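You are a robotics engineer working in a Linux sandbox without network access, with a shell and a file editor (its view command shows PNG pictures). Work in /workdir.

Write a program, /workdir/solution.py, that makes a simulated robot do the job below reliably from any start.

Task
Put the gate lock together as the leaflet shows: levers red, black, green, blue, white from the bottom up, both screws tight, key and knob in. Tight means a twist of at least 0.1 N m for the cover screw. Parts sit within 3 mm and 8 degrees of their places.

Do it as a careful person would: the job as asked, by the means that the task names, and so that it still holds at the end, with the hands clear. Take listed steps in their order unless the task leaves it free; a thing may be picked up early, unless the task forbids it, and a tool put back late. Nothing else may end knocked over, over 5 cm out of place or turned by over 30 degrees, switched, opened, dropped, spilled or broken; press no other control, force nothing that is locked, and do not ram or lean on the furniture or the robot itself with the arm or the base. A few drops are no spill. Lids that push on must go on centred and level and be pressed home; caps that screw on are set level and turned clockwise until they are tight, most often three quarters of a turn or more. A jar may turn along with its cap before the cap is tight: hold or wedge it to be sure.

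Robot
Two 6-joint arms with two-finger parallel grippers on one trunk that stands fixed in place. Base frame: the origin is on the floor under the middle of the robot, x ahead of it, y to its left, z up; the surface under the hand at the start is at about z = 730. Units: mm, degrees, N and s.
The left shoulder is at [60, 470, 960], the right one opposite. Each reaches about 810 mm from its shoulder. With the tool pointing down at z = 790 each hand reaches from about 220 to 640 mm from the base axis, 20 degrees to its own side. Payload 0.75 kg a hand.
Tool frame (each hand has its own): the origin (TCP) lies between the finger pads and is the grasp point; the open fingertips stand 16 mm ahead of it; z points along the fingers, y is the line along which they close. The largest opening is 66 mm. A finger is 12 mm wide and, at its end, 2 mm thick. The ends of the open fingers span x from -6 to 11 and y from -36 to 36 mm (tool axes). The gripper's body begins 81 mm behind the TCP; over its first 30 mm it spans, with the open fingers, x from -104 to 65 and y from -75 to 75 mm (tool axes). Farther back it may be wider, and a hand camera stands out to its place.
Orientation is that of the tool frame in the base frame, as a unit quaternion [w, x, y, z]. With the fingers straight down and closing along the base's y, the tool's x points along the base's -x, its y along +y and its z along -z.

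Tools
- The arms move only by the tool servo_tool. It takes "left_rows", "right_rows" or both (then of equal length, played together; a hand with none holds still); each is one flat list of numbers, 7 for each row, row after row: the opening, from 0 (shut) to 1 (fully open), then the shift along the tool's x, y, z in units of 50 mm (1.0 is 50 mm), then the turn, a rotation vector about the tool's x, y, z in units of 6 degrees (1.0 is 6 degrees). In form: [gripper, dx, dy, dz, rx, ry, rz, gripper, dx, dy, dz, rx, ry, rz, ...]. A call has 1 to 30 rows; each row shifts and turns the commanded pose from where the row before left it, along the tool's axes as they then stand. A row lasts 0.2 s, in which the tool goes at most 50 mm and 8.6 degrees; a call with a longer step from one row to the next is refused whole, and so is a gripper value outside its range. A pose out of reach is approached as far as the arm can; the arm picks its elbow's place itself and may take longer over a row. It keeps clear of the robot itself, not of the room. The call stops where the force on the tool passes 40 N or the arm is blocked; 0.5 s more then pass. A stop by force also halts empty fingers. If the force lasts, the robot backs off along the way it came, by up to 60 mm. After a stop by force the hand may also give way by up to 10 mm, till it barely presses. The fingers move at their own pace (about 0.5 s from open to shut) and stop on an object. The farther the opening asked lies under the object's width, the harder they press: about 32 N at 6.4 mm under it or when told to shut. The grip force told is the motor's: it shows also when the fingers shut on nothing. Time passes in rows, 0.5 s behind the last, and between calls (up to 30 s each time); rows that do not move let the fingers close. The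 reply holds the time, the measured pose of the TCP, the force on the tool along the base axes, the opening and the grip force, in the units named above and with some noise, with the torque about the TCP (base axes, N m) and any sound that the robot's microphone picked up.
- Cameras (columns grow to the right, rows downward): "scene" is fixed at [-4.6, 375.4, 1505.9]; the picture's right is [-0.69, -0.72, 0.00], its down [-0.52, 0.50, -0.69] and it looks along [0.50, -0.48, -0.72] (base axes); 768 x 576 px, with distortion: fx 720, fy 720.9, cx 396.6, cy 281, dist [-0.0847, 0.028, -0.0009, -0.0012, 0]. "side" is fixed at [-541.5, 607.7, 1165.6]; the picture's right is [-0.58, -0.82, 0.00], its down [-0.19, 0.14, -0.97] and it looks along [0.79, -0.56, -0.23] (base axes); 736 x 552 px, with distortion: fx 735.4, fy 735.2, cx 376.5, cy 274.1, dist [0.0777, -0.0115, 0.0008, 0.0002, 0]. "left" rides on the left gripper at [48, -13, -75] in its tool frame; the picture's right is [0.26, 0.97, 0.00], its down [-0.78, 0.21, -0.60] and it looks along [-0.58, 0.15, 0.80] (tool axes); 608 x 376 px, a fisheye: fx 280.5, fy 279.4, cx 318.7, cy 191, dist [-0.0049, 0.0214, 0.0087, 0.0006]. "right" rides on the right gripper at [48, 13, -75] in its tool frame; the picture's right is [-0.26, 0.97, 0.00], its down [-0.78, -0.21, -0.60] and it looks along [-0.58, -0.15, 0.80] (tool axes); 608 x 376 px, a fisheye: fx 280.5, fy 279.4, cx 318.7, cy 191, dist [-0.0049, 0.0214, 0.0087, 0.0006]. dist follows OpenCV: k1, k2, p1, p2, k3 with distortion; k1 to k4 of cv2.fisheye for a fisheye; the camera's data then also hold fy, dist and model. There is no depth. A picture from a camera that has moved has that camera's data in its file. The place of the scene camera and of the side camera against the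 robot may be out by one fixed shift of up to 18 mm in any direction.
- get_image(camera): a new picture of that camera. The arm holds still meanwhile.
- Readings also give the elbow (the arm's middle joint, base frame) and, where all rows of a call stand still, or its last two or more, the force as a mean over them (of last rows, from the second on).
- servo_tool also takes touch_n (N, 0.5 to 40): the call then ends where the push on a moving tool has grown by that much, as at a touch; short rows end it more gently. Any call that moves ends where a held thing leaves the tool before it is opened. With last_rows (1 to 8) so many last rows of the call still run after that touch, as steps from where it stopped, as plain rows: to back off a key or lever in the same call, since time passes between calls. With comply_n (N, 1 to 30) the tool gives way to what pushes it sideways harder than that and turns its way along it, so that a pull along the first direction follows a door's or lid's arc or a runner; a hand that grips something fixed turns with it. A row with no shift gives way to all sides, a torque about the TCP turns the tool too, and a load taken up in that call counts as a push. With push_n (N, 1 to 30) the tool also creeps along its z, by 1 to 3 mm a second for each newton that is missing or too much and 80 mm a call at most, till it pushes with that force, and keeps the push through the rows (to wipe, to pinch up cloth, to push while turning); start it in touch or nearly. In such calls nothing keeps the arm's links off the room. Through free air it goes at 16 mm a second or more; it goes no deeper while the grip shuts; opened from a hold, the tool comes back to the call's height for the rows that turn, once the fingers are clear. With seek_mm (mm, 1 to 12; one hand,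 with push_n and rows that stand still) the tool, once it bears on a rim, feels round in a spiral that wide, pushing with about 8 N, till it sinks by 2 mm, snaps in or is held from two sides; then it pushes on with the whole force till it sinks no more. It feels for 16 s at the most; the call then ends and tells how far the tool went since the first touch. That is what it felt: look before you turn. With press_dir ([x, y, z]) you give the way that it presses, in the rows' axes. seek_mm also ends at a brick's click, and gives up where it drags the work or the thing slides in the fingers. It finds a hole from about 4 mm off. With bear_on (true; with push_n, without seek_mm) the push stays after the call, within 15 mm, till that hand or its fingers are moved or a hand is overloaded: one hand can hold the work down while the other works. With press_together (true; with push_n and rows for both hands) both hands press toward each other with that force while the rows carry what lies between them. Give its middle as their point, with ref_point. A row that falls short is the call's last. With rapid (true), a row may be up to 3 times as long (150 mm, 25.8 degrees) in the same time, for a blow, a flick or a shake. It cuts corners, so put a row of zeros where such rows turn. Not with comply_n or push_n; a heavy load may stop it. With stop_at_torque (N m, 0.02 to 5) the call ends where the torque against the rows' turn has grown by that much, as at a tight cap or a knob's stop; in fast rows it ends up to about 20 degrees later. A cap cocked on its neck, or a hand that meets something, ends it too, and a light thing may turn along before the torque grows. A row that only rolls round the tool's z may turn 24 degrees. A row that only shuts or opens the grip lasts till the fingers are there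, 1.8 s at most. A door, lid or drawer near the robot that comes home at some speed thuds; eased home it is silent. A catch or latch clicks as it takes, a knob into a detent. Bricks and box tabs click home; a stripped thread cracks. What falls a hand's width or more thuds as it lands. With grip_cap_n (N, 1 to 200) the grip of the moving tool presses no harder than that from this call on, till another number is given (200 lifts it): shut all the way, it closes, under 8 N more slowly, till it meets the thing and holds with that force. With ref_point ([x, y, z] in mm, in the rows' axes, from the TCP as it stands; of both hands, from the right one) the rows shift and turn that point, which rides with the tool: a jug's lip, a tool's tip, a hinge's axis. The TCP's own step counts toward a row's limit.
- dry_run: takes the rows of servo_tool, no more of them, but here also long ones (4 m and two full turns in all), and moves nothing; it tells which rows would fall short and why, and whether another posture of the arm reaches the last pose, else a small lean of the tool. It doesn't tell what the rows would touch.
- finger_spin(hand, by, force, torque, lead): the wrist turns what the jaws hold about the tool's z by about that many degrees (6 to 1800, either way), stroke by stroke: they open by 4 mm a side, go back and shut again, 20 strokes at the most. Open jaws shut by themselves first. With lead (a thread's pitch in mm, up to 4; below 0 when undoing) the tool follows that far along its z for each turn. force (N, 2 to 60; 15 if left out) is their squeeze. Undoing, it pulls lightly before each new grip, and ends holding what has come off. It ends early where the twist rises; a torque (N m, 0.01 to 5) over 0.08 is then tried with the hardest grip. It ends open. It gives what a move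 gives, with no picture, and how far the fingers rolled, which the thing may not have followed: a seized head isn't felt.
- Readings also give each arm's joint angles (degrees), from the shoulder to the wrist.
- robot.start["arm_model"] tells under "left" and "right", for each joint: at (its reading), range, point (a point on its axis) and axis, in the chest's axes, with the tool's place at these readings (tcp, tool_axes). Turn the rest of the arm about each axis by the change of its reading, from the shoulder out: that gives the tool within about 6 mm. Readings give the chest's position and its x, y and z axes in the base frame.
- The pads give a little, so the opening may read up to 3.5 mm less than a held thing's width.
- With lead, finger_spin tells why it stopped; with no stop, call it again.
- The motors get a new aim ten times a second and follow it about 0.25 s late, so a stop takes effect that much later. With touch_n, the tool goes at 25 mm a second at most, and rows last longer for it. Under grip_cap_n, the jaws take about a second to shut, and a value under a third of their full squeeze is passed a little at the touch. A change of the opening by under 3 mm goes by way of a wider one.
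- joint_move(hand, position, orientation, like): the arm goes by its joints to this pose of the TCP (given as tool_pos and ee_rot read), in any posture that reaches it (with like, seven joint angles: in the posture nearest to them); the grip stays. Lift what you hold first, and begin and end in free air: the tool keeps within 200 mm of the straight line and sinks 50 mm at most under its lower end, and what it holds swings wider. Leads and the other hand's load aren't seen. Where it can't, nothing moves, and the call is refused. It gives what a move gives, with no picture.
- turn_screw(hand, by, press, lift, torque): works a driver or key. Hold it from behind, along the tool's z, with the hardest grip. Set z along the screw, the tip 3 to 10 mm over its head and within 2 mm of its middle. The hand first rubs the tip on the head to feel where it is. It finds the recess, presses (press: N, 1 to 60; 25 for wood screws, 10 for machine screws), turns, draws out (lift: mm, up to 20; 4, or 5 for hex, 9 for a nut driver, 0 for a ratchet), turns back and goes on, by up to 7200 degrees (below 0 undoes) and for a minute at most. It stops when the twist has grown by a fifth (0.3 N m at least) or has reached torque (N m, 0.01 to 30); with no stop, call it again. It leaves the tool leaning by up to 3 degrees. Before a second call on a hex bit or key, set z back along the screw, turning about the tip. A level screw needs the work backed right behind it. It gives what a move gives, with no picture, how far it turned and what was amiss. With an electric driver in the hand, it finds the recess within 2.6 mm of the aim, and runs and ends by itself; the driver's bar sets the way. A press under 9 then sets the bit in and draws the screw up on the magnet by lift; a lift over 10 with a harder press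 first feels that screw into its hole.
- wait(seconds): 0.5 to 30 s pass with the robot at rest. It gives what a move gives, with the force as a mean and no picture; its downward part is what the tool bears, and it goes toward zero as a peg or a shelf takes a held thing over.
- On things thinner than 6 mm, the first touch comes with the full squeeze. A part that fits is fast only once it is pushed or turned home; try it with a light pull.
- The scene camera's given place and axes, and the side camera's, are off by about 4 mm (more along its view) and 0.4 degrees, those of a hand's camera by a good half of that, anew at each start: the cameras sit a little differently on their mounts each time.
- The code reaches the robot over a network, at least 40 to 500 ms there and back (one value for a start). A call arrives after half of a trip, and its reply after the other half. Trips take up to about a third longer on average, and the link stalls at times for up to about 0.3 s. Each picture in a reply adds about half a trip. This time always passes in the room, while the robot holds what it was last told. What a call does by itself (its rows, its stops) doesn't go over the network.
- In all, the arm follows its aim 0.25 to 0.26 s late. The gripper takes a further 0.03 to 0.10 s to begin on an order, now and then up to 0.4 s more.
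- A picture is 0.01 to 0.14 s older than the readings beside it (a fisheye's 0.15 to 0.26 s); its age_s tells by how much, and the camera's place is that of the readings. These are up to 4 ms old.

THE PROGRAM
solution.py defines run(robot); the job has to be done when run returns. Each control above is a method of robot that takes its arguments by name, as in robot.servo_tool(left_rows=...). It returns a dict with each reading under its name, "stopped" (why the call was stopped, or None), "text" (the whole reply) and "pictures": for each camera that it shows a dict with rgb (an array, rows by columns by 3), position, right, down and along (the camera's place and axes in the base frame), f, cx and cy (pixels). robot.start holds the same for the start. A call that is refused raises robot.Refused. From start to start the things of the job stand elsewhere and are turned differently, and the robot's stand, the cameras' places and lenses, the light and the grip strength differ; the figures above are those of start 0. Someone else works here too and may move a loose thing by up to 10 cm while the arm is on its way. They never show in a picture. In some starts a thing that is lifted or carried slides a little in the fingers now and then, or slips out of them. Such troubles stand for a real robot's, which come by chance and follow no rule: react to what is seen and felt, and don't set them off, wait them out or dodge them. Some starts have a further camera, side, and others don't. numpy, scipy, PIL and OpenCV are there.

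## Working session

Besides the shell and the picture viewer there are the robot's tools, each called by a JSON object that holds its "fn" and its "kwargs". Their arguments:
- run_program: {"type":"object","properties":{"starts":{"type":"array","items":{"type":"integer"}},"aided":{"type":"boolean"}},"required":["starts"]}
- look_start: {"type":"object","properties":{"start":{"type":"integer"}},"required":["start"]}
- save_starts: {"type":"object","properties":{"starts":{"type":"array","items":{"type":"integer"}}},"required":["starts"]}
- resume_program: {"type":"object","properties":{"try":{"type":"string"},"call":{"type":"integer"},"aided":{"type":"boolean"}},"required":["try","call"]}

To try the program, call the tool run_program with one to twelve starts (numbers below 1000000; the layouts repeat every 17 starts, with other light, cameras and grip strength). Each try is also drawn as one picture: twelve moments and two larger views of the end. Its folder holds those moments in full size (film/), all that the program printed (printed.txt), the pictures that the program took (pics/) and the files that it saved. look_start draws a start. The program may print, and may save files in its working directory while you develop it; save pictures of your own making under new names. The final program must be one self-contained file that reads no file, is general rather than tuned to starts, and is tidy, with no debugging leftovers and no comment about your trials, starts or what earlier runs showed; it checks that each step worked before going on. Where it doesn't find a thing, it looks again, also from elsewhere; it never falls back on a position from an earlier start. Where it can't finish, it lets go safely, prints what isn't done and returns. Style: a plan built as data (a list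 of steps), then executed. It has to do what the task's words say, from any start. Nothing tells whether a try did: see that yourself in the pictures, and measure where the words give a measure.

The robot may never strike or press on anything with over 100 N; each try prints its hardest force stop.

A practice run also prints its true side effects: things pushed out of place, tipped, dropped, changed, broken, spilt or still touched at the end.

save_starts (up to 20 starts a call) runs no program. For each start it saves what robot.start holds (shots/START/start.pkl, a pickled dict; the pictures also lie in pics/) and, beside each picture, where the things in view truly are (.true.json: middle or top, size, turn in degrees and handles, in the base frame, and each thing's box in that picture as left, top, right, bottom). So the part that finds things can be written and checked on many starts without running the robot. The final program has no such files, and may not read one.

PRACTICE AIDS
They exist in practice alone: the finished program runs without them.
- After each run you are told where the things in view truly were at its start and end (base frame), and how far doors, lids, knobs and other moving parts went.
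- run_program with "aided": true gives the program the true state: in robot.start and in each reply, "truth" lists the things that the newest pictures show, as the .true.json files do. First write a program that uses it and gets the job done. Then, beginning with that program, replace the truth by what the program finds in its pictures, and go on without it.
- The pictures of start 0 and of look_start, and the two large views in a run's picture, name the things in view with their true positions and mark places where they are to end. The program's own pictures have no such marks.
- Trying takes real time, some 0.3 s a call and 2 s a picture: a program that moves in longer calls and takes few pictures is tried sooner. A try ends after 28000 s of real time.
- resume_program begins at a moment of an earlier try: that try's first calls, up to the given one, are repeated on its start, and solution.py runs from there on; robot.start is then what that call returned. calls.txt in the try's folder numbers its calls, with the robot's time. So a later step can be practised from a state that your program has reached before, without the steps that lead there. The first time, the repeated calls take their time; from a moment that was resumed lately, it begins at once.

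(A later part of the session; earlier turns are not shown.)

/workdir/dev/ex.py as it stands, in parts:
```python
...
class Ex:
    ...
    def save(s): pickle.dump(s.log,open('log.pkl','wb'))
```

{"fn": "run_program", "kwargs": {"starts": [115,109,111,116,117,119,122], "aided": true}}

```text
start 115: the program ran to its end; ended at 407 s after 200 calls; force stops 0; side effects: none; picture: runs/064_start115/film.png
truly, at the start (base frame, mm): lock case middle [445.0, -129.0, 748.0], turned -70.0 degrees; dead bolt middle [445.0, -352.0, 742.0], turned -95.0 degrees; brass ward ring middle [634.0, -55.0, 734.0], turned -170.0 degrees; red-marked lock lever middle [454.0, 216.0, 746.0], turned -96.0 degrees; black-marked lock lever middle [301.0, 231.0, 746.0], turned -96.0 degrees; green-marked lock lever middle [507.0, 211.0, 746.0], turned -96.0 degrees; blue-marked lock lever middle [352.0, 226.0, 746.0], turned -96.0 degrees; white-marked lock lever middle [402.0, 221.0, 746.0], turned -96.0 degrees; bevelled latch middle [283.0, -248.0, 742.0], turned -95.0 degrees; brass follower middle [431.0, 135.0, 743.0], turned -118.0 degrees; lock cover plate middle [579.0, -383.0, 749.0], turned -99.0 degrees; gate key middle [575.0, -30.0, 779.0], turned -90.0 degrees; brass door knob middle [575.0, -130.0, 773.0], turned -90.0 degrees; cover screw middle [510.0, -3.0, 742.0], turned -110.0 degrees; cover screw middle [610.0, 185.0, 742.0], turned -149.0 degrees; lever rest middle [403.0, 221.0, 737.0], turned -96.0 degrees
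truly, at the end (base frame, mm): lock case middle [445.0, -129.0, 748.0], turned -70.0 degrees; dead bolt middle [445.0, -352.0, 742.0], turned -95.0 degrees; brass ward ring middle [634.0, -55.0, 734.0], turned -170.0 degrees; red-marked lock lever middle [437.0, -118.0, 736.0], turned -69.0 degrees; black-marked lock lever middle [439.0, -117.0, 740.0], turned -69.0 degrees; green-marked lock lever middle [508.0, 210.0, 746.0], turned -96.0 degrees; blue-marked lock lever middle [353.0, 225.0, 746.0], turned -96.0 degrees; white-marked lock lever middle [402.0, 220.0, 746.0], turned -95.0 degrees; bevelled latch middle [283.0, -248.0, 742.0], turned -95.0 degrees; brass follower middle [431.0, 135.0, 743.0], turned -118.0 degrees; lock cover plate middle [579.0, -383.0, 749.0], turned -99.0 degrees; gate key middle [575.0, -30.0, 779.0], turned -90.0 degrees; brass door knob middle [577.0, -131.0, 774.0], turned -90.0 degrees; cover screw middle [510.0, -3.0, 742.0], turned -110.0 degrees; cover screw middle [610.0, 185.0, 742.0], turned -149.0 degrees; lever rest middle [404.0, 221.0, 737.0], turned -96.0 degrees
([0, 2, 3, 4], {'red lever': 'lift', 'black lever': 'mid'})
put the ring in: something holds the fingers off the ring
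put the ring in: something holds the fingers off the ring
put the ring in: something holds the fingers off the ring
put the ring in: something holds the fingers off the ring
put the ring in: something holds the fingers off the ring
FAILED 2 from call 20
put the red lever in: dropped
put the black lever in: dropped
end 199 402.2
cpu 136 MB 289

start 109: the program ran to its end; ended at 700 s after 283 calls; force stops 0; side effects: none; picture: runs/064_start109/film.png
truly, at the start (base frame, mm): lock case middle [444.0, -97.0, 748.0], turned -81.0 degrees; dead bolt middle [465.0, -305.0, 742.0], turned -92.0 degrees; brass ward ring middle [443.0, 285.0, 734.0], turned -120.0 degrees; red-marked lock lever middle [570.0, 205.0, 746.0], turned -82.0 degrees; black-marked lock lever middle [418.0, 183.0, 746.0], turned -82.0 degrees; green-marked lock lever middle [622.0, 213.0, 746.0], turned -82.0 degrees; blue-marked lock lever middle [469.0, 190.0, 746.0], turned -82.0 degrees; white-marked lock lever middle [518.0, 197.0, 746.0], turned -82.0 degrees; bevelled latch middle [327.0, -279.0, 742.0], turned 81.0 degrees; brass follower middle [323.0, 86.0, 743.0], turned 124.0 degrees; lock cover plate middle [568.0, -395.0, 751.0], turned 91.0 degrees; gate key middle [598.0, -34.0, 779.0], turned -84.0 degrees; brass door knob middle [435.0, 55.0, 767.0], turned -3.0 degrees; cover screw middle [532.0, -220.0, 742.0], turned 122.0 degrees; cover screw middle [450.0, 117.0, 742.0], turned -71.0 degrees; cross screwdriver middle [287.0, -65.0, 745.0], turned -89.0 degrees
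truly, at the end (base frame, mm): lock case middle [400.0, -125.0, 748.0], turned -81.0 degrees; dead bolt middle [465.0, -305.0, 742.0], turned -92.0 degrees; brass ward ring middle [443.0, 285.0, 734.0], turned -120.0 degrees; red-marked lock lever middle [570.0, 205.0, 746.0], turned -82.0 degrees; black-marked lock lever middle [418.0, 183.0, 746.0], turned -82.0 degrees; green-marked lock lever middle [622.0, 213.0, 746.0], turned -82.0 degrees; blue-marked lock lever middle [469.0, 190.0, 746.0], turned -82.0 degrees; white-marked lock lever middle [518.0, 197.0, 746.0], turned -82.0 degrees; bevelled latch middle [327.0, -279.0, 742.0], turned 81.0 degrees; brass follower middle [323.0, 86.0, 743.0], turned 124.0 degrees; lock cover plate middle [401.0, -124.0, 767.0], turned -81.0 degrees; gate key middle [364.0, -132.0, 783.0], turned -81.0 degrees; brass door knob middle [430.0, -102.0, 778.0], turned 12.0 degrees; cover screw middle [532.0, -220.0, 742.0], turned 122.0 degrees; cover screw middle [451.0, 116.0, 742.0], turned -72.0 degrees; cover rest middle [586.0, -355.0, 737.0], turned -102.0 degrees
([0, 10, 11, 12, 13, 19, 20], {'first screw': 'lift', 'second screw': 'mid', 'key': 'lift', 'knob': 'lift'})
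put the cover in: stopped in row 5 (right hand): the held thing left the tool; the commanded pose is now the measured one
put the first screw in: the first screw isn't where it was
put the first screw in: dropped
put the first screw in: the first screw isn't where it was
olution.py", line 2236, in run
    move = hands.fetch(self.part, raised(before @ self.seat, self.drop))
  File "solution.py", line 2072, in fetch
    thing = self.locate(name)
  File "solution.py", line 1954, in locate
    if self.scene.find(thing, pictures, fallen=thing.loose and thing.lost_at is not None):
       ~~~~~~~~~~~~~~~^^^^^^^^^^^^^^^^^^^^^^^^^^^^^^^^^^^^^^^^^^^^^^^^^^^^^^^^^^^^^^^^^^^
  File "solution.py", line 2644, in f
    r=g(self,*a,**k); after(self,r,*a,**k); return r
                      ~~~~~^^^^^^^^^^^^^^^
TypeError: <lambda>() got an unexpected keyword argument 'fallen'

FAILED 12 from call 81
put the second screw in: the second screw isn't where it was
put the second screw in: the hands can't get at the second screw
olution.py", line 2236, in run
    move = hands.fetch(self.part, raised(before @ self.seat, self.drop))
  File "solution.py", line 2072, in fetch
    thing = self.locate(name)
  File "solution.py", line 1954, in locate
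    if self.scene.find(thing, pictures, fallen=thing.loose and thing.lost_at is not None):
       ~~~~~~~~~~~~~~~^^^^^^^^^^^^^^^^^^^^^^^^^^^^^^^^^^^^^^^^^^^^^^^^^^^^^^^^^^^^^^^^^^^
  File "solution.py", line 2644, in f
    r=g(self,*a,**k); after(self,r,*a,**k); return r
                      ~~~~~^^^^^^^^^^^^^^^
TypeError: <lambda>() got an unexpected keyword argument 'fallen'

FAILED 13 from call 145
put the key in: dropped
put the knob in: dropped
end 282 694.7
cpu 231 MB 446

start 111: the program ran to its end; ended at 666 s after 333 calls; force stops 0; side effects: lk driver on the floor; picture: runs/064_start111/film.png
truly, at the start (base frame, mm): lock case middle [416.0, -205.0, 748.0], turned -90.0 degrees; dead bolt middle [416.0, -450.0, 742.0], turned -90.0 degrees; brass ward ring middle [384.0, -322.0, 734.0], turned -68.0 degrees; red-marked lock lever middle [468.0, 127.0, 746.0], turned -88.0 degrees; black-marked lock lever middle [315.0, 121.0, 746.0], turned -88.0 degrees; green-marked lock lever middle [521.0, 129.0, 746.0], turned -88.0 degrees; blue-marked lock lever middle [366.0, 123.0, 746.0], turned -88.0 degrees; white-marked lock lever middle [416.0, 125.0, 746.0], turned -88.0 degrees; bevelled latch middle [317.0, -466.0, 742.0], turned 60.0 degrees; brass follower middle [488.0, 43.0, 743.0], turned -121.0 degrees; lock cover plate middle [553.0, -431.0, 751.0], turned -63.0 degrees; gate key middle [601.0, -146.0, 779.0], turned -99.0 degrees; brass door knob middle [302.0, -353.0, 767.0], turned -82.0 degrees; cover screw middle [529.0, -281.0, 742.0], turned 44.0 degrees; cover screw middle [635.0, 47.0, 742.0], turned 81.0 degrees; lever rest middle [416.0, 126.0, 737.0], turned -88.0 degrees
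truly, at the end (base frame, mm): lock case middle [414.0, -204.0, 748.0], turned -88.0 degrees; dead bolt middle [416.0, -450.0, 742.0], turned -90.0 degrees; brass ward ring middle [384.0, -322.0, 734.0], turned -68.0 degrees; red-marked lock lever middle [468.0, 127.0, 746.0], turned -88.0 degrees; black-marked lock lever middle [315.0, 121.0, 746.0], turned -88.0 degrees; green-marked lock lever middle [521.0, 129.0, 746.0], turned -88.0 degrees; blue-marked lock lever middle [366.0, 123.0, 746.0], turned -88.0 degrees; white-marked lock lever middle [416.0, 125.0, 746.0], turned -88.0 degrees; bevelled latch middle [317.0, -466.0, 742.0], turned 60.0 degrees; brass follower middle [488.0, 43.0, 743.0], turned -121.0 degrees; lock cover plate middle [415.0, -204.0, 767.0], turned -88.0 degrees; gate key middle [379.0, -208.0, 783.0], turned -88.0 degrees; brass door knob middle [446.0, -184.0, 778.0], turned 177.0 degrees; cover screw middle [455.0, -135.0, 761.0], turned -12.0 degrees; cover screw middle [635.0, 47.0, 742.0], turned 81.0 degrees; cover rest middle [560.0, -436.0, 737.0], turned -83.0 degrees
([0, 10, 11, 12, 19, 20, 21, 18], {'first screw': 'hover', 'key': 'lift', 'knob': 'lift', 'screwdriver': 'mid'})
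put the first screw in: dropped
put the first screw in: the fingers missed the first screw
put the first screw in: the fingers missed the first screw
put the key in: dropped
put the knob in: dropped
driver test: stopped in row 5 (right hand): the held thing left the tool; the commanded pose is now the measured one
driver test: dropped
driver test: the fingers missed the screwdriver
driver test: the screwdriver isn't where it was
driver test: the hands can't get at the screwdriver
FAILED 21 from call 250
put the screwdriver back: the hands can't get at the screwdriver
put the screwdriver back: the hands can't get at the screwdriver
put the screwdriver back: the hands can't get at the screwdriver
put the screwdriver back: the hands can't get at the screwdriver
put the screwdriver back: the hands can't get at the screwdriver
FAILED 18 from call 323
end 333 666.0
cpu 258 MB 290

start 116: the program ran to its end; ended at 568 s after 284 calls; force stops 0; side effects: lk knob is still touched; picture: runs/064_start116/film.png
truly, at the start (base frame, mm): lock case middle [414.0, -61.0, 748.0], turned -90.0 degrees; dead bolt middle [426.0, -297.0, 742.0], turned 96.0 degrees; brass ward ring middle [299.0, 133.0, 734.0], turned -60.0 degrees; red-marked lock lever middle [510.0, 192.0, 746.0], turned -92.0 degrees; black-marked lock lever middle [357.0, 198.0, 746.0], turned -92.0 degrees; green-marked lock lever middle [563.0, 190.0, 746.0], turned -92.0 degrees; blue-marked lock lever middle [408.0, 196.0, 746.0], turned -92.0 degrees; white-marked lock lever middle [458.0, 194.0, 746.0], turned -92.0 degrees; bevelled latch middle [334.0, -357.0, 742.0], turned -78.0 degrees; brass follower middle [342.0, -251.0, 743.0], turned -109.0 degrees; lock cover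 plate middle [556.0, -350.0, 751.0], turned -81.0 degrees; gate key middle [550.0, -91.0, 779.0], turned -93.0 degrees; brass door knob middle [577.0, -165.0, 768.0], turned 169.0 degrees; cover screw middle [639.0, 138.0, 742.0], turned 105.0 degrees; cover screw middle [431.0, 74.0, 742.0], turned -55.0 degrees; cross screwdriver middle [311.0, -45.0, 745.0], turned -94.0 degrees
truly, at the end (base frame, mm): lock case middle [381.0, -123.0, 748.0], turned -84.0 degrees; dead bolt middle [426.0, -297.0, 742.0], turned 96.0 degrees; brass ward ring middle [299.0, 133.0, 734.0], turned -60.0 degrees; red-marked lock lever middle [510.0, 192.0, 746.0], turned -92.0 degrees; black-marked lock lever middle [357.0, 198.0, 746.0], turned -92.0 degrees; green-marked lock lever middle [563.0, 190.0, 746.0], turned -92.0 degrees; blue-marked lock lever middle [408.0, 196.0, 746.0], turned -92.0 degrees; white-marked lock lever middle [458.0, 194.0, 746.0], turned -92.0 degrees; bevelled latch middle [334.0, -357.0, 742.0], turned -78.0 degrees; brass follower middle [342.0, -251.0, 743.0], turned -109.0 degrees; lock cover plate middle [381.0, -124.0, 767.0], turned -83.0 degrees; gate key middle [486.0, -2.0, 735.0], turned 137.0 degrees; brass door knob middle [439.0, 65.0, 846.0], turned -30.0 degrees; cover screw middle [639.0, 138.0, 742.0], turned 105.0 degrees; cover screw middle [416.0, -51.0, 761.0], turned -50.0 degrees; screw block middle [575.0, 80.0, 738.0], turned -90.0 degrees
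([0, 10, 11, 12, 19, 20], {'cover': 'mid', 'first screw': 'mid', 'key': 'mid', 'knob': 'mid'})
put the cover in: dropped
put the first screw in: dropped
put the key in: dropped
olution.py", line 2236, in run
    move = hands.fetch(self.part, raised(before @ self.seat, self.drop))
  File "solution.py", line 2072, in fetch
    thing = self.locate(name)
  File "solution.py", line 1954, in locate
    if self.scene.find(thing, pictures, fallen=thing.loose and thing.lost_at is not None):
       ~~~~~~~~~~~~~~~^^^^^^^^^^^^^^^^^^^^^^^^^^^^^^^^^^^^^^^^^^^^^^^^^^^^^^^^^^^^^^^^^^^
  File "solution.py", line 2644, in f
    r=g(self,*a,**k); after(self,r,*a,**k); return r
                      ~~~~~^^^^^^^^^^^^^^^
TypeError: <lambda>() got an unexpected keyword argument 'fallen'

FAILED 19 from call 124
put the knob in: dropped
put the knob in: the hands can't get at the knob
put the knob in: the hands can't get at the knob
put the knob in: the knob doesn't show between the fingers
put the knob in: the knob doesn't show between the fingers
FAILED 20 from call 172
take the hands clear: the knob doesn't show between the fingers
take the hands clear: the knob doesn't show between the fingers
take the hands clear: the knob doesn't show between the fingers
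take the hands clear: the knob doesn't show between the fingers
take the hands clear: the knob doesn't show between the fingers
end 259 534.3
take the hands clear: the knob doesn't show between the fingers
take the hands clear: the knob doesn't show between the fingers
take the hands clear: the knob doesn't show between the fingers
take the hands clear: the knob doesn't show between the fingers
take the hands clear: the knob doesn't show between the fingers
cpu 218 MB 418

start 117: the program ran to its end; ended at 719 s after 390 calls; force stops 0; side effects: none; picture: runs/064_start117/film.png
truly, at the start (base frame, mm): lock case middle [443.0, -107.0, 748.0], turned -77.0 degrees; dead bolt middle [424.0, -315.0, 742.0], turned -89.0 degrees; brass ward ring middle [705.0, 175.0, 734.0], turned -93.0 degrees; red-marked lock lever middle [475.0, 222.0, 746.0], turned -109.0 degrees; black-marked lock lever middle [329.0, 270.0, 746.0], turned -109.0 degrees; green-marked lock lever middle [525.0, 205.0, 746.0], turned -109.0 degrees; blue-marked lock lever middle [378.0, 254.0, 746.0], turned -109.0 degrees; white-marked lock lever middle [425.0, 238.0, 746.0], turned -109.0 degrees; bevelled latch middle [327.0, -336.0, 742.0], turned 64.0 degrees; brass follower middle [352.0, 75.0, 743.0], turned 19.0 degrees; lock cover plate middle [540.0, -367.0, 750.0], turned 80.0 degrees; gate key middle [605.0, -25.0, 779.0], turned -86.0 degrees; brass door knob middle [419.0, 83.0, 767.0], turned 156.0 degrees; cover screw middle [543.0, -178.0, 742.0], turned 62.0 degrees; cover screw middle [660.0, 243.0, 742.0], turned -158.0 degrees; cross screwdriver middle [299.0, -129.0, 745.0], turned -88.0 degrees
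truly, at the end (base frame, mm): lock case middle [445.0, -107.0, 748.0], turned -76.0 degrees; dead bolt middle [450.0, -137.0, 746.0], turned -75.0 degrees; brass ward ring middle [604.0, 51.0, 750.0], turned -128.0 degrees; red-marked lock lever middle [513.0, 147.0, 744.0], turned -111.0 degrees; black-marked lock lever middle [330.0, 270.0, 746.0], turned -108.0 degrees; green-marked lock lever middle [526.0, 204.0, 746.0], turned -109.0 degrees; blue-marked lock lever middle [319.0, 30.0, 732.0], turned -45.0 degrees; white-marked lock lever middle [426.0, 238.0, 746.0], turned -108.0 degrees; bevelled latch middle [490.0, -126.0, 746.0], turned -76.0 degrees; brass follower middle [470.0, -79.0, 747.0], turned -74.0 degrees; lock cover plate middle [540.0, -367.0, 750.0], turned 80.0 degrees; gate key middle [605.0, -25.0, 779.0], turned -86.0 degrees; brass door knob middle [419.0, 83.0, 767.0], turned 156.0 degrees; cover screw middle [543.0, -178.0, 742.0], turned 62.0 degrees; cover screw middle [660.0, 243.0, 742.0], turned -158.0 degrees; lever rest middle [427.0, 238.0, 737.0], turned -109.0 degrees
([0, 1, 2, 3, 8, 9], {'bolt': 'mid', 'ring': 'mid', 'red lever': 'lift', 'follower': 'mid'})
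put the bolt in: dropped
put the ring in: dropped
put the ring in: the ring isn't where it was
put the ring in: the ring isn't where it was
olution.py", line 2236, in run
    move = hands.fetch(self.part, raised(before @ self.seat, self.drop))
  File "solution.py", line 2072, in fetch
    thing = self.locate(name)
  File "solution.py", line 1954, in locate
    if self.scene.find(thing, pictures, fallen=thing.loose and thing.lost_at is not None):
       ~~~~~~~~~~~~~~~^^^^^^^^^^^^^^^^^^^^^^^^^^^^^^^^^^^^^^^^^^^^^^^^^^^^^^^^^^^^^^^^^^^
  File "solution.py", line 2644, in f
    r=g(self,*a,**k); after(self,r,*a,**k); return r
                      ~~~~~^^^^^^^^^^^^^^^
TypeError: <lambda>() got an unexpected keyword argument 'fallen'

FAILED 2 from call 71
put the red lever in: dropped
put the red lever in: stopped in row 10 (left hand): the held thing left the tool; the commanded pose is now the measured one
put the red lever in: the hands can't get at the red lever
put the red lever in: the hands can't get at the red lever
put the red lever in: the red lever isn't where it was
FAILED 3 from call 131
put the latch in: the latch isn't in its place
put the latch in: the latch isn't in its place
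put the follower in: dropped
put the follower in: the follower isn't where it was
put the follower in: the follower doesn't show between the fingers
end 389 714.0
cpu 257 MB 407

start 119: the program ran to its end; ended at 727 s after 304 calls; force stops 0; side effects: none; picture: runs/064_start119/film.png
truly, at the start (base frame, mm): lock case middle [466.0, -104.0, 748.0], turned -89.0 degrees; dead bolt middle [419.0, -334.0, 742.0], turned -77.0 degrees; brass ward ring middle [555.0, -1.0, 734.0], turned 26.0 degrees; red-marked lock lever middle [595.0, 205.0, 746.0], turned -88.0 degrees; black-marked lock lever middle [442.0, 199.0, 746.0], turned -88.0 degrees; green-marked lock lever middle [648.0, 207.0, 746.0], turned -88.0 degrees; blue-marked lock lever middle [493.0, 201.0, 746.0], turned -88.0 degrees; white-marked lock lever middle [542.0, 203.0, 746.0], turned -88.0 degrees; bevelled latch middle [328.0, -416.0, 742.0], turned -91.0 degrees; brass follower middle [375.0, 138.0, 743.0], turned -24.0 degrees; lock cover plate middle [550.0, -357.0, 751.0], turned -88.0 degrees; gate key middle [608.0, -89.0, 779.0], turned -79.0 degrees; brass door knob middle [343.0, -248.0, 767.0], turned 119.0 degrees; cover screw middle [360.0, 29.0, 742.0], turned 164.0 degrees; cover screw middle [381.0, -28.0, 742.0], turned -37.0 degrees; cross screwdriver middle [295.0, 9.0, 745.0], turned -98.0 degrees
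truly, at the end (base frame, mm): lock case middle [466.0, -104.0, 748.0], turned -89.0 degrees; dead bolt middle [419.0, -334.0, 742.0], turned -77.0 degrees; brass ward ring middle [555.0, -1.0, 734.0], turned 26.0 degrees; red-marked lock lever middle [461.0, -92.0, 736.0], turned -88.0 degrees; black-marked lock lever middle [443.0, 199.0, 746.0], turned -88.0 degrees; green-marked lock lever middle [649.0, 207.0, 746.0], turned -88.0 degrees; blue-marked lock lever middle [494.0, 201.0, 746.0], turned -88.0 degrees; white-marked lock lever middle [543.0, 203.0, 746.0], turned -88.0 degrees; bevelled latch middle [492.0, -315.0, 740.0], turned -100.0 degrees; brass follower middle [436.0, 137.0, 743.0], turned -179.0 degrees; lock cover plate middle [557.0, -361.0, 751.0], turned -91.0 degrees; gate key middle [608.0, -89.0, 779.0], turned -79.0 degrees; brass door knob middle [481.0, 105.0, 767.0], turned -138.0 degrees; cover screw middle [360.0, 29.0, 742.0], turned 164.0 degrees; cover screw middle [381.0, -28.0, 742.0], turned -37.0 degrees; lever rest middle [544.0, 203.0, 737.0], turned -88.0 degrees
([0, 3, 8, 9, 21, 18], {'red lever': 'lift', 'latch': 'mid', 'follower': 'lift', 'screwdriver': 'lift'})
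put the red lever in: dropped
put the latch in: dropped
put the latch in: the latch isn't where it was
put the latch in: the fingers missed the latch
put the latch in: the fingers missed the latch
put the latch in: the latch isn't where it was
FAILED 8 from call 78
put the follower in: dropped
put the follower in: the follower isn't where it was
olution.py", line 2236, in run
    move = hands.fetch(self.part, raised(before @ self.seat, self.drop))
  File "solution.py", line 2072, in fetch
    thing = self.locate(name)
  File "solution.py", line 1954, in locate
    if self.scene.find(thing, pictures, fallen=thing.loose and thing.lost_at is not None):
       ~~~~~~~~~~~~~~~^^^^^^^^^^^^^^^^^^^^^^^^^^^^^^^^^^^^^^^^^^^^^^^^^^^^^^^^^^^^^^^^^^^
  File "solution.py", line 2644, in f
    r=g(self,*a,**k); after(self,r,*a,**k); return r
                      ~~~~~^^^^^^^^^^^^^^^
TypeError: <lambda>() got an unexpected keyword argument 'fallen'

FAILED 9 from call 172
driver test: dropped
end 303 720.5
cpu 217 MB 448

start 122: the program ran to its end; ended at 636 s after 345 calls; force stops 1, the hardest at 41 N; side effects: lk black is still touched; picture: runs/064_start122/film.png
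truly, at the start (base frame, mm): lock case middle [397.0, -217.0, 748.0], turned -100.0 degrees; dead bolt middle [296.0, -389.0, 742.0], turned 11.0 degrees; brass ward ring middle [238.0, -42.0, 734.0], turned 29.0 degrees; red-marked lock lever middle [445.0, 51.0, 746.0], turned -90.0 degrees; black-marked lock lever middle [291.0, 53.0, 746.0], turned -90.0 degrees; green-marked lock lever middle [497.0, 51.0, 746.0], turned -90.0 degrees; blue-marked lock lever middle [342.0, 52.0, 746.0], turned -90.0 degrees; white-marked lock lever middle [392.0, 52.0, 746.0], turned -90.0 degrees; bevelled latch middle [354.0, -597.0, 742.0], turned -59.0 degrees; brass follower middle [332.0, -46.0, 743.0], turned -52.0 degrees; lock cover plate middle [496.0, -501.0, 750.0], turned 85.0 degrees; gate key middle [532.0, -175.0, 779.0], turned -79.0 degrees; brass door knob middle [407.0, -40.0, 767.0], turned -120.0 degrees; cover screw middle [413.0, 160.0, 742.0], turned 104.0 degrees; cover screw middle [573.0, -349.0, 742.0], turned 10.0 degrees; lever rest middle [393.0, 52.0, 737.0], turned -90.0 degrees
truly, at the end (base frame, mm): lock case middle [400.0, -216.0, 748.0], turned -99.0 degrees; dead bolt middle [394.0, -245.0, 746.0], turned -100.0 degrees; brass ward ring middle [364.0, -213.0, 738.0], turned 6.0 degrees; red-marked lock lever middle [376.0, -4.0, 732.0], turned 179.0 degrees; black-marked lock lever middle [325.0, -510.0, 928.0], turned -90.0 degrees; green-marked lock lever middle [496.0, 51.0, 746.0], turned -90.0 degrees; blue-marked lock lever middle [341.0, 53.0, 746.0], turned -90.0 degrees; white-marked lock lever middle [322.0, 173.0, 732.0], turned -45.0 degrees; bevelled latch middle [354.0, -597.0, 742.0], turned -59.0 degrees; brass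 follower middle [278.0, -52.0, 743.0], turned -45.0 degrees; lock cover plate middle [496.0, -501.0, 750.0], turned 85.0 degrees; gate key middle [532.0, -175.0, 779.0], turned -79.0 degrees; brass door knob middle [418.0, -96.0, 745.0], turned -66.0 degrees; cover screw middle [413.0, 160.0, 742.0], turned 104.0 degrees; cover screw middle [573.0, -349.0, 742.0], turned 10.0 degrees; cover rest middle [515.0, -442.0, 737.0], turned -110.0 degrees
([0, 1, 2, 3, 4, 8], {'ring': 'lift', 'red lever': 'mid', 'black lever': 'hover', 'latch': 'lift'})
put the ring in: dropped
put the red lever in: the red lever doesn't show between the fingers
put the red lever in: dropped
put the red lever in: the red lever isn't where it was
put the red lever in: the red lever isn't where it was
put the red lever in: the red lever isn't where it was
FAILED 3 from call 92
put the black lever in: dropped
put the black lever in: the hands can't get at the black lever
put the black lever in: the black lever won't go in
put the black lever in: the hands can't get at the black lever's place
put the black lever in: the hands can't get at the black lever's place
FAILED 4 from call 186
put the latch in: stopped in row 1 (right hand): the held thing left the tool; the commanded pose is now the measured one
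put the latch in: stopped in row 1 (right hand): the force on the tool passed its limit at 41 N (the readings are from after the stop); the commanded pose is now the measured one
put the latch in: the fingers missed the latch
olution.py", line 2236, in run
    move = hands.fetch(self.part, raised(before @ self.seat, self.drop))
  File "solution.py", line 2072, in fetch
    thing = self.locate(name)
  File "solution.py", line 1954, in locate
    if self.scene.find(thing, pictures, fallen=thing.loose and thing.lost_at is not None):
       ~~~~~~~~~~~~~~~^^^^^^^^^^^^^^^^^^^^^^^^^^^^^^^^^^^^^^^^^^^^^^^^^^^^^^^^^^^^^^^^^^^
  File "solution.py", line 2644, in f
    r=g(self,*a,**k); after(self,r,*a,**k); return r
                      ~~~~~^^^^^^^^^^^^^^^
TypeError: <lambda>() got an unexpected keyword argument 'fallen'

FAILED 8 from call 303
end 345 635.8
cpu 174 MB 281
```

```bash
cd /workdir; ls runs | tail -8; cat dev/lg.sh; cat dev/vf.py
```

```text
063_start99
064_start109
064_start111
064_start115
064_start116
064_start117
064_start119
064_start122
#!/bin/bash
# lg.sh RUN from_step to_step [pattern]
awk -v a=$2 -v b=$3 '/^STEP/{s=$2} s>=a&&s<=b' runs/$1*/dbg.txt | grep -E "${4:-STEP|TRUE|SETBACK|MOVED lock case|!!|move|find|drag|stance|twists|turn|lower|seek|seated}" | sed -e 's/  */ /g; s/\[ /[/g; s/ \]/]/g' | cut -c1-170
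"""view logged fits: vf.py run ids [scale] [radius]"""
from util import *
import sys,lock
TH={t.name:t.shape for t in lock_parts()}
def shp(n): return getattr(lock,n,None) or TH.get(n)
class FA: 
    def __init__(s,e): s.q=np.zeros(6); s.width=e['width']; s.e=e; s.mount=inv(e['tool'])@e['pose']; s.hand=e['hand']
    def true_pose(s,q): return s.e['tool']
def pic(e): return Picture(FA(e),dict(rgb=e['rgb'],f=280.5,fy=279.4,cx=318.7,cy=191.,dist=np.array([-0.0049,0.0214,0.0087,0.0006])))
class Lazy(list):
    dir=None
    def __getitem__(s,i):
        e=list.__getitem__(s,i)
        if isinstance(e['rgb'],tuple):
            f=open(s.dir+'/fitpics.bin','rb'); f.seek(e['rgb'][0]); return dict(e,rgb=cv2.imdecode(np.frombuffer(f.read(e['rgb'][1]),np.uint8),1))
        return e if e['rgb'].ndim==3 else dict(e,rgb=cv2.imdecode(e['rgb'],1))
def fits(run):
    f=sorted(glob.glob(f'/workdir/runs/{run}*/fits.pkl'))[-1]; L=Lazy(pickle.load(open(f,'rb'))); L.dir=f[:-9]; return L
def show(e,scale=1,r=None,guess=False,plain=False):
    p=pic(e); im=cv2.resize(p.rgb,None,fx=scale,fy=scale,interpolation=cv2.INTER_CUBIC); sh=shp(e['name'])
    if p.rgb.mean()<200: im=(255*(im/255.)**0.7).astype(np.uint8)
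    sol=[(shp(n),T) for n,T in e['solids'] if shp(n)]+p.fingers()
    for T,col in ([(e['guess'],(255,0,0))] if guess else [])+([] if plain else [(e['fit'],(0,255,0))]):
        for u in p.outline(sh,T,sol)[1]:
            x,y=np.round((u+.5)*scale-.5).astype(int); im[y:y+1+(scale>2),x:x+1+(scale>2)]=col
    if r:
        x,y=(np.clip(p.project(apply(e['fit'],sh.middle)),0,(607,375))*scale).astype(int); R=int(r*scale)
        im=cv2.copyMakeBorder(im,R,R,R,R,cv2.BORDER_CONSTANT)[y:y+2*R,x:x+2*R].copy()
    cv2.putText(im,f"{e['name']} {e['score']:.2f}",(3,14),0,.5,(255,255,0),1); return im
if __name__=='__main__':
    L=fits(sys.argv[1]); ids=sys.argv[2].split(','); sc=float(sys.argv[3]) if len(sys.argv)>3 else 1; r=int(sys.argv[4]) if len(sys.argv)>4 else None
    ims=[show(L[int(i.strip('pg'))],sc,r,'g' in i,'p' in i) for i in ids]
    grid(ims,min(len(ims),max(1,1830//ims[0].shape[1])))
```

```bash
cd /workdir; grep -v "^   #" runs/064_start115/dbg.txt | cut -c1-170 | sed -n 1,60p; grep "^   #" runs/064_start115/dbg.txt | head -8
```

```text
STEP 0 find the parts call 0 t 0.0 wall 0
  TRUE 0  
STEP 2 put the ring in call 20 t 37.7 wall 229
  move None
  move right lean 37 w 18 cost 15.9 True [635.85 -63.97 730.  ] [ 413.13 -148.79  744.  ]
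  approach 20 [-0.83  2.16 -0.11] [-0.23  0.13  0.01]
  approach 5 [ 0.17 -0.81  0.97] [0.04 0.17 0.41]
  lower [ 0.69 -0.14  3.97] [-0.4 -0.2  3.6]
  SETBACK 29 something holds the fingers off the ring
  move right lean 39 w 18 cost 17.9 True [634.71 -62.89 730.01] [ 413.13 -148.79  744.  ]
  approach 20 [-0.65  0.38  0.45] [-0.22 -0.02 -0.09]
  approach 5 [ 2.84 -0.39  3.11] [ 0.29 -0.5  -0.24]
  lower [ 1.71 -1.06  6.43] [-2.5 -2.2  6.4]
  SETBACK 40 something holds the fingers off the ring
  move right lean 39 w 18 cost 17.9 True [634.59 -62.76 730.01] [ 413.13 -148.79  744.  ]
  approach 20 [-3.1  -0.48 -2.74] [-0.29  0.31 -0.27]
  approach 5 [ 0.61 -0.75  2.95] [-0.1  -0.03 -0.18]
  lower [ 2.9  -1.3   6.73] [-4.1 -3.6  6.7]
  SETBACK 51 something holds the fingers off the ring
  move right lean 39 w 18 cost 17.8 True [634.54 -62.77 730.01] [ 413.13 -148.79  744.  ]
  approach 20 [-3.14  0.78 -2.96] [-0.34  0.57  0.1 ]
  approach 5 [ 2.2  -0.23  2.54] [ 0.26 -0.19 -0.11]
  lower [4.14 0.24 7.03] [ 0.5 -0.3  5.7]
  SETBACK 62 something holds the fingers off the ring
  move right lean 39 w 18 cost 17.8 True [634.65 -63.03 729.92] [ 413.13 -148.79  744.  ]
  approach 20 [-2.78 -1.35 -4.12] [-0.23  0.48  0.09]
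  approach 5 [ 2.93 -0.24  3.04] [ 0.25 -0.36  0.24]
  lower [4.19 0.61 6.85] [2.5 1.5 6. ]
  SETBACK 73 something holds the fingers off the ring
  TRUE 2 ring [  -6.9  238.9   -4.  -100. ]
STEP 3 put the red lever in call 77 t 199.9 wall 439
  move left lean 35 w 30 cost 4.6 True [466.81 236.77 744.  ] [431.32 -97.9  739.5 ]
  approach 20 [1.08 0.14 1.56] [ 0.1  -0.07  0.06]
  approach 5 [-0.22 -0.01 -0.31] [ 0.14  0.09 -0.  ]
  lower [ 0.07 -0.28  1.21] [-3.6  1.8 10.4]
  reach [ 0.07 -0.28  1.21]
  grip left 0 -> 29.2 32.9
  DROP red lever lift [465.79 237.36 786.47]
  grip left 42 -> 42.0 0.0
  grip left 0 -> 0.1 24.5
  SETBACK 90 dropped
  best red lever 0.92 [465.85 237.39 744.    -0.    -0.   -91.87]
  find red lever True [466.79 238.38 744.    -0.    -0.   -97.66]
  move left lean 35 w 30 cost 4.6 True [466.79 238.38 744.  ] [431.32 -97.9  739.5 ]
  approach 20 [-0.32  1.46 -1.05] [0.08 0.02 0.36]
  approach 5 [-0.4  -0.23  1.36] [-0.16  0.18  0.28]
  lower [ 0.9  -0.53  1.22] [-2.3  3.3  9.6]
  reach [ 0.9  -0.53  1.22]
  grip left 0 -> 28.6 32.6
  move left lean 35 w 30 cost 1.1 True [467.86 237.45 789.63] [431.32 -97.9  739.5 ]
  aim [-0.73 -2.86 53.36  3.5  -1.14  0.19]
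  approach 15 [ 0.7  -1.69  0.77] [-0.02 -0.07 -0.2 ]
  aim [ 1.45  0.99 41.57  2.46 -0.75  0.33]
  approach 5 [-0.22 -0.73 -0.41] [-0.2  -0.01  0.17]
  lineup [-0.2  -0.78  0.63] [-4.   3.   1.3] [-53.  60.  51. -17.  37.  19.]
  lower [-0.76 -0.01 -4.4 ] [-3.5  1.2  1.6]
  lower [-0.76 -0.01 -4.4 ] [-3.5  1.2  1.6]
  grip left 35 -> 35.0 0.0
  seated red lever True [-0.78  0.26 -3.89  0.06  0.08  0.03]
  seated red lever True [-0.88 -0.25 -0.05 -0.01  0.02 -0.11]
   #0 c22 RING 0.77/186 [-0.44  1.51  0.02 -0.03  0.02  0.09]
   #1 c22 RING 0.77/187 [-0.45  1.51  0.03 -0.03  0.02  0.35]
   #2 c34 RING 0.77/195 [-0.01  0.19  0.04 -0.02  0.1  -0.15]
   #3 c34 RING 0.77/195 [ 0.    0.18  0.04 -0.02  0.1  -0.55]
   #4 c45 RING 0.77/196 [-0.03  0.02  0.02 -0.01  0.08 -0.28]
   #5 c45 RING 0.77/194 [-0.02  0.03  0.02 -0.02  0.09 -1.  ]
   #6 c56 RING 0.77/191 [-0.06 -0.28 -0.1  -0.03  0.07 -0.23]
   #7 c56 RING 0.77/190 [-0.06 -0.28 -0.1  -0.04  0.07  0.26]
```

```bash
cd /workdir; f(){ awk -v a=$2 -v b=$3 '/^STEP/{s=$2} s>=a&&s<=b' runs/064_start$1/dbg.txt | grep -E "STEP|SETBACK|MOVED|DROP|move|find|best|#|grip .* 0 ->" | sed -e 's/  */ /g; s/\[ /[/g; s/ \]/]/g' | cut -c1-130; }; f 109 12 13 | head -70; echo; f 119 9 9 | head -50
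```

```text
STEP 12 put the first screw in call 81 t 193.6 wall 412
 move left lean 21 w 11 cost 1.7 True [451.17 119.09 730.16] [433.32 -48.98 752.97]
 #26 c84 SCREW 0.32/39 [0.45 1.34 -0. 0.01 -0. -0.03]
 #27 c84 SCREW 0.33/39 [0.44 1.52 -0.05 0.01 0. -0.01]
 SETBACK 84 the first screw isn't where it was
 best first screw 0.4 [452. 120. 730. 0. 0. 0.]
 best first screw 0.27 [451.92 137.08 732.79 48.35 -92.8 112.45]
 find first screw True [451.86 119.93 729.98 -0. 0.01 -0.]
 move left lean 21 w 11 cost 1.7 True [451.86 119.93 729.98] [433.32 -48.98 752.97]
 #28 c95 SCREW 0.36/43 [1.11 0.39 0.13 -0.01 -0. -0.03]
 #29 c95 SCREW 0.36/42 [1.14 0.4 0.09 -0. -0. -0.11]
 #30 c97 SCREW 0.34/47 [0.11 -0.24 0.08 0. 0. -0.]
 #31 c97 SCREW 0.34/48 [0.1 -0.24 0.09 -0. 0. -0.05]
 grip left 0 -> 9.8 33.0
 DROP first screw lift [453.08 117.55 774.3]
 grip left 0 -> 0.1 26.0
 SETBACK 105 dropped
 best first screw 0.36 [452. 118. 730. 0. 0. 0.]
 best first screw 0.26 [474.7 123.53 732.79 33.2 -75.34 -3.46]
 find first screw True [453.03 117.72 729.99 -0. 0. 0.02]
 move left lean 21 w 11 cost 1.7 True [453.03 117.72 729.99] [433.32 -48.98 752.97]
 #32 c116 SCREW 0.31/38 [-0.04 0.81 0. 0.02 0.01 -0.]
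 #33 c116 SCREW 0.31/37 [-0.04 0.85 -0. 0.02 0.01 -0.02]
 SETBACK 116 the first screw isn't where it was
 best first screw 0.2 [342. 90. 730. 0. 0. 0.]
 best first screw 0.25 [473.86 126.77 732.61 101.16 51.04 -129.51]
 find first screw False False
 best first screw 0.24 [654. 66. 730. 0. 0. 0.]
 best first screw 0.23 [474.46 124.67 732.29 3.65 -83.13 31.19]
STEP 13 put the second screw in call 145 t 384.0 wall 648
 move right lean 7 w 11 cost 1.2 True [533.7 -218.54 729.95] [369.31 -194.77 752.88]
 #34 c147 SCREW 0.37/37 [1.65 0.17 0.02 -0.01 -0.01 0.01]
 #35 c147 SCREW 0.34/35 [1.95 0.06 -0.02 -0.01 -0. 0.04]
 SETBACK 147 the second screw isn't where it was
 best second screw 0.4 [534. -218. 730. 0. 0. 0.]
 best second screw 0.47 [723.82 -220.39 730.83 66.73 -51.24 34.5]
 find second screw True [723.04 -222.29 730.78 66.54 -51.44 34.19]
 move None
 SETBACK 156 the hands can't get at the second screw
 best second screw 0.46 [534. -218. 730. 0. 0. 0.]
 best second screw 0.45 [721.95 -207.74 730.96 -8.34 106.12 117.52]

STEP 9 put the follower in call 172 t 384.9 wall 604
 move right lean 35 w 20 cost 4.4 True [380.05 140.15 730.] [501.69 -80.15 734.51]
 #43 c174 FOLLOWER 0.46/217 [0.48 3.66 0.31 0.04 0.05 -2.08]
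 #44 c174 FOLLOWER 0.68/314 [0.42 4.36 0.56 0.04 0.12 -19.43]
 #45 c176 FOLLOWER 0.68/359 [0.73 -0.45 0.84 -0.02 0.13 -0.11]
 #46 c176 FOLLOWER 0.68/360 [0.75 -0.45 0.83 -0.02 0.12 -0.27]
 grip right 0 -> 18.8 33.3
 DROP follower lift [380.18 139.95 772.8]
 grip right 0 -> 0.1 26.0
 SETBACK 186 dropped
 best follower 0.3 [436.9 142. 730. 0. 0. 0.]
 best follower 0.45 [443.91 142.28 746.34 -1.64 -107.28 2.72]
 find follower True [443.77 142.32 746.3 -1.24 -107.28 3.03]
 move left lean 63 w 20 cost 21.4 False [443.77 142.32 746.3] [345. -122.1 730.]
 #47 c198 FOLLOWER 0.34/77 [2.01 -0.68 -0.21 0.04 0. 0.65]
 #48 c198 FOLLOWER 0.36/80 [2.05 -0.62 -0.14 0.02 -0.04 1.44]
 SETBACK 198 the follower isn't where it was
 best follower 0.28 [438.9 142. 730. 0. 0. 0.]
 best follower 0.39 [445.05 142.39 747.81 9.87 -112.18 3.38]
 find follower False False
 best follower 0.28 [431.1 142. 730. 0. 0. 180.]
 best follower 0.41 [445.12 142.38 748.13 7.97 -113.47 4.15]
```

```bash
cd /workdir/dev; OMP_NUM_THREADS=1 python3 vf.py 064_start109 26,26p,32,34,34p 4 35; cp ../m1.png ../m2.png; OMP_NUM_THREADS=1 python3 vf.py 064_start119 44,48,48p 4 50; cd ..; python3 -c "
from PIL import Image
a=Image.open('m2.png');b=Image.open('m1.png');m=Image.new('RGB',(max(a.width,b.width),a.height+b.height));m.paste(a,(0,0));m.paste(b,(0,a.height));m.save('m1.png')"; grep -h "SCREW" runs/06[1-3]*/dbg.txt | awk '{split($4,a,"/"); print int(a[2]/10)*10}' | sort -n | uniq -c | head -20
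```

```text
     12 0
      2 10
      8 30
     38 40
     32 50
     84 60
     70 70
     47 80
     46 90
     25 100
     34 110
     23 120
     22 130
      7 140
```

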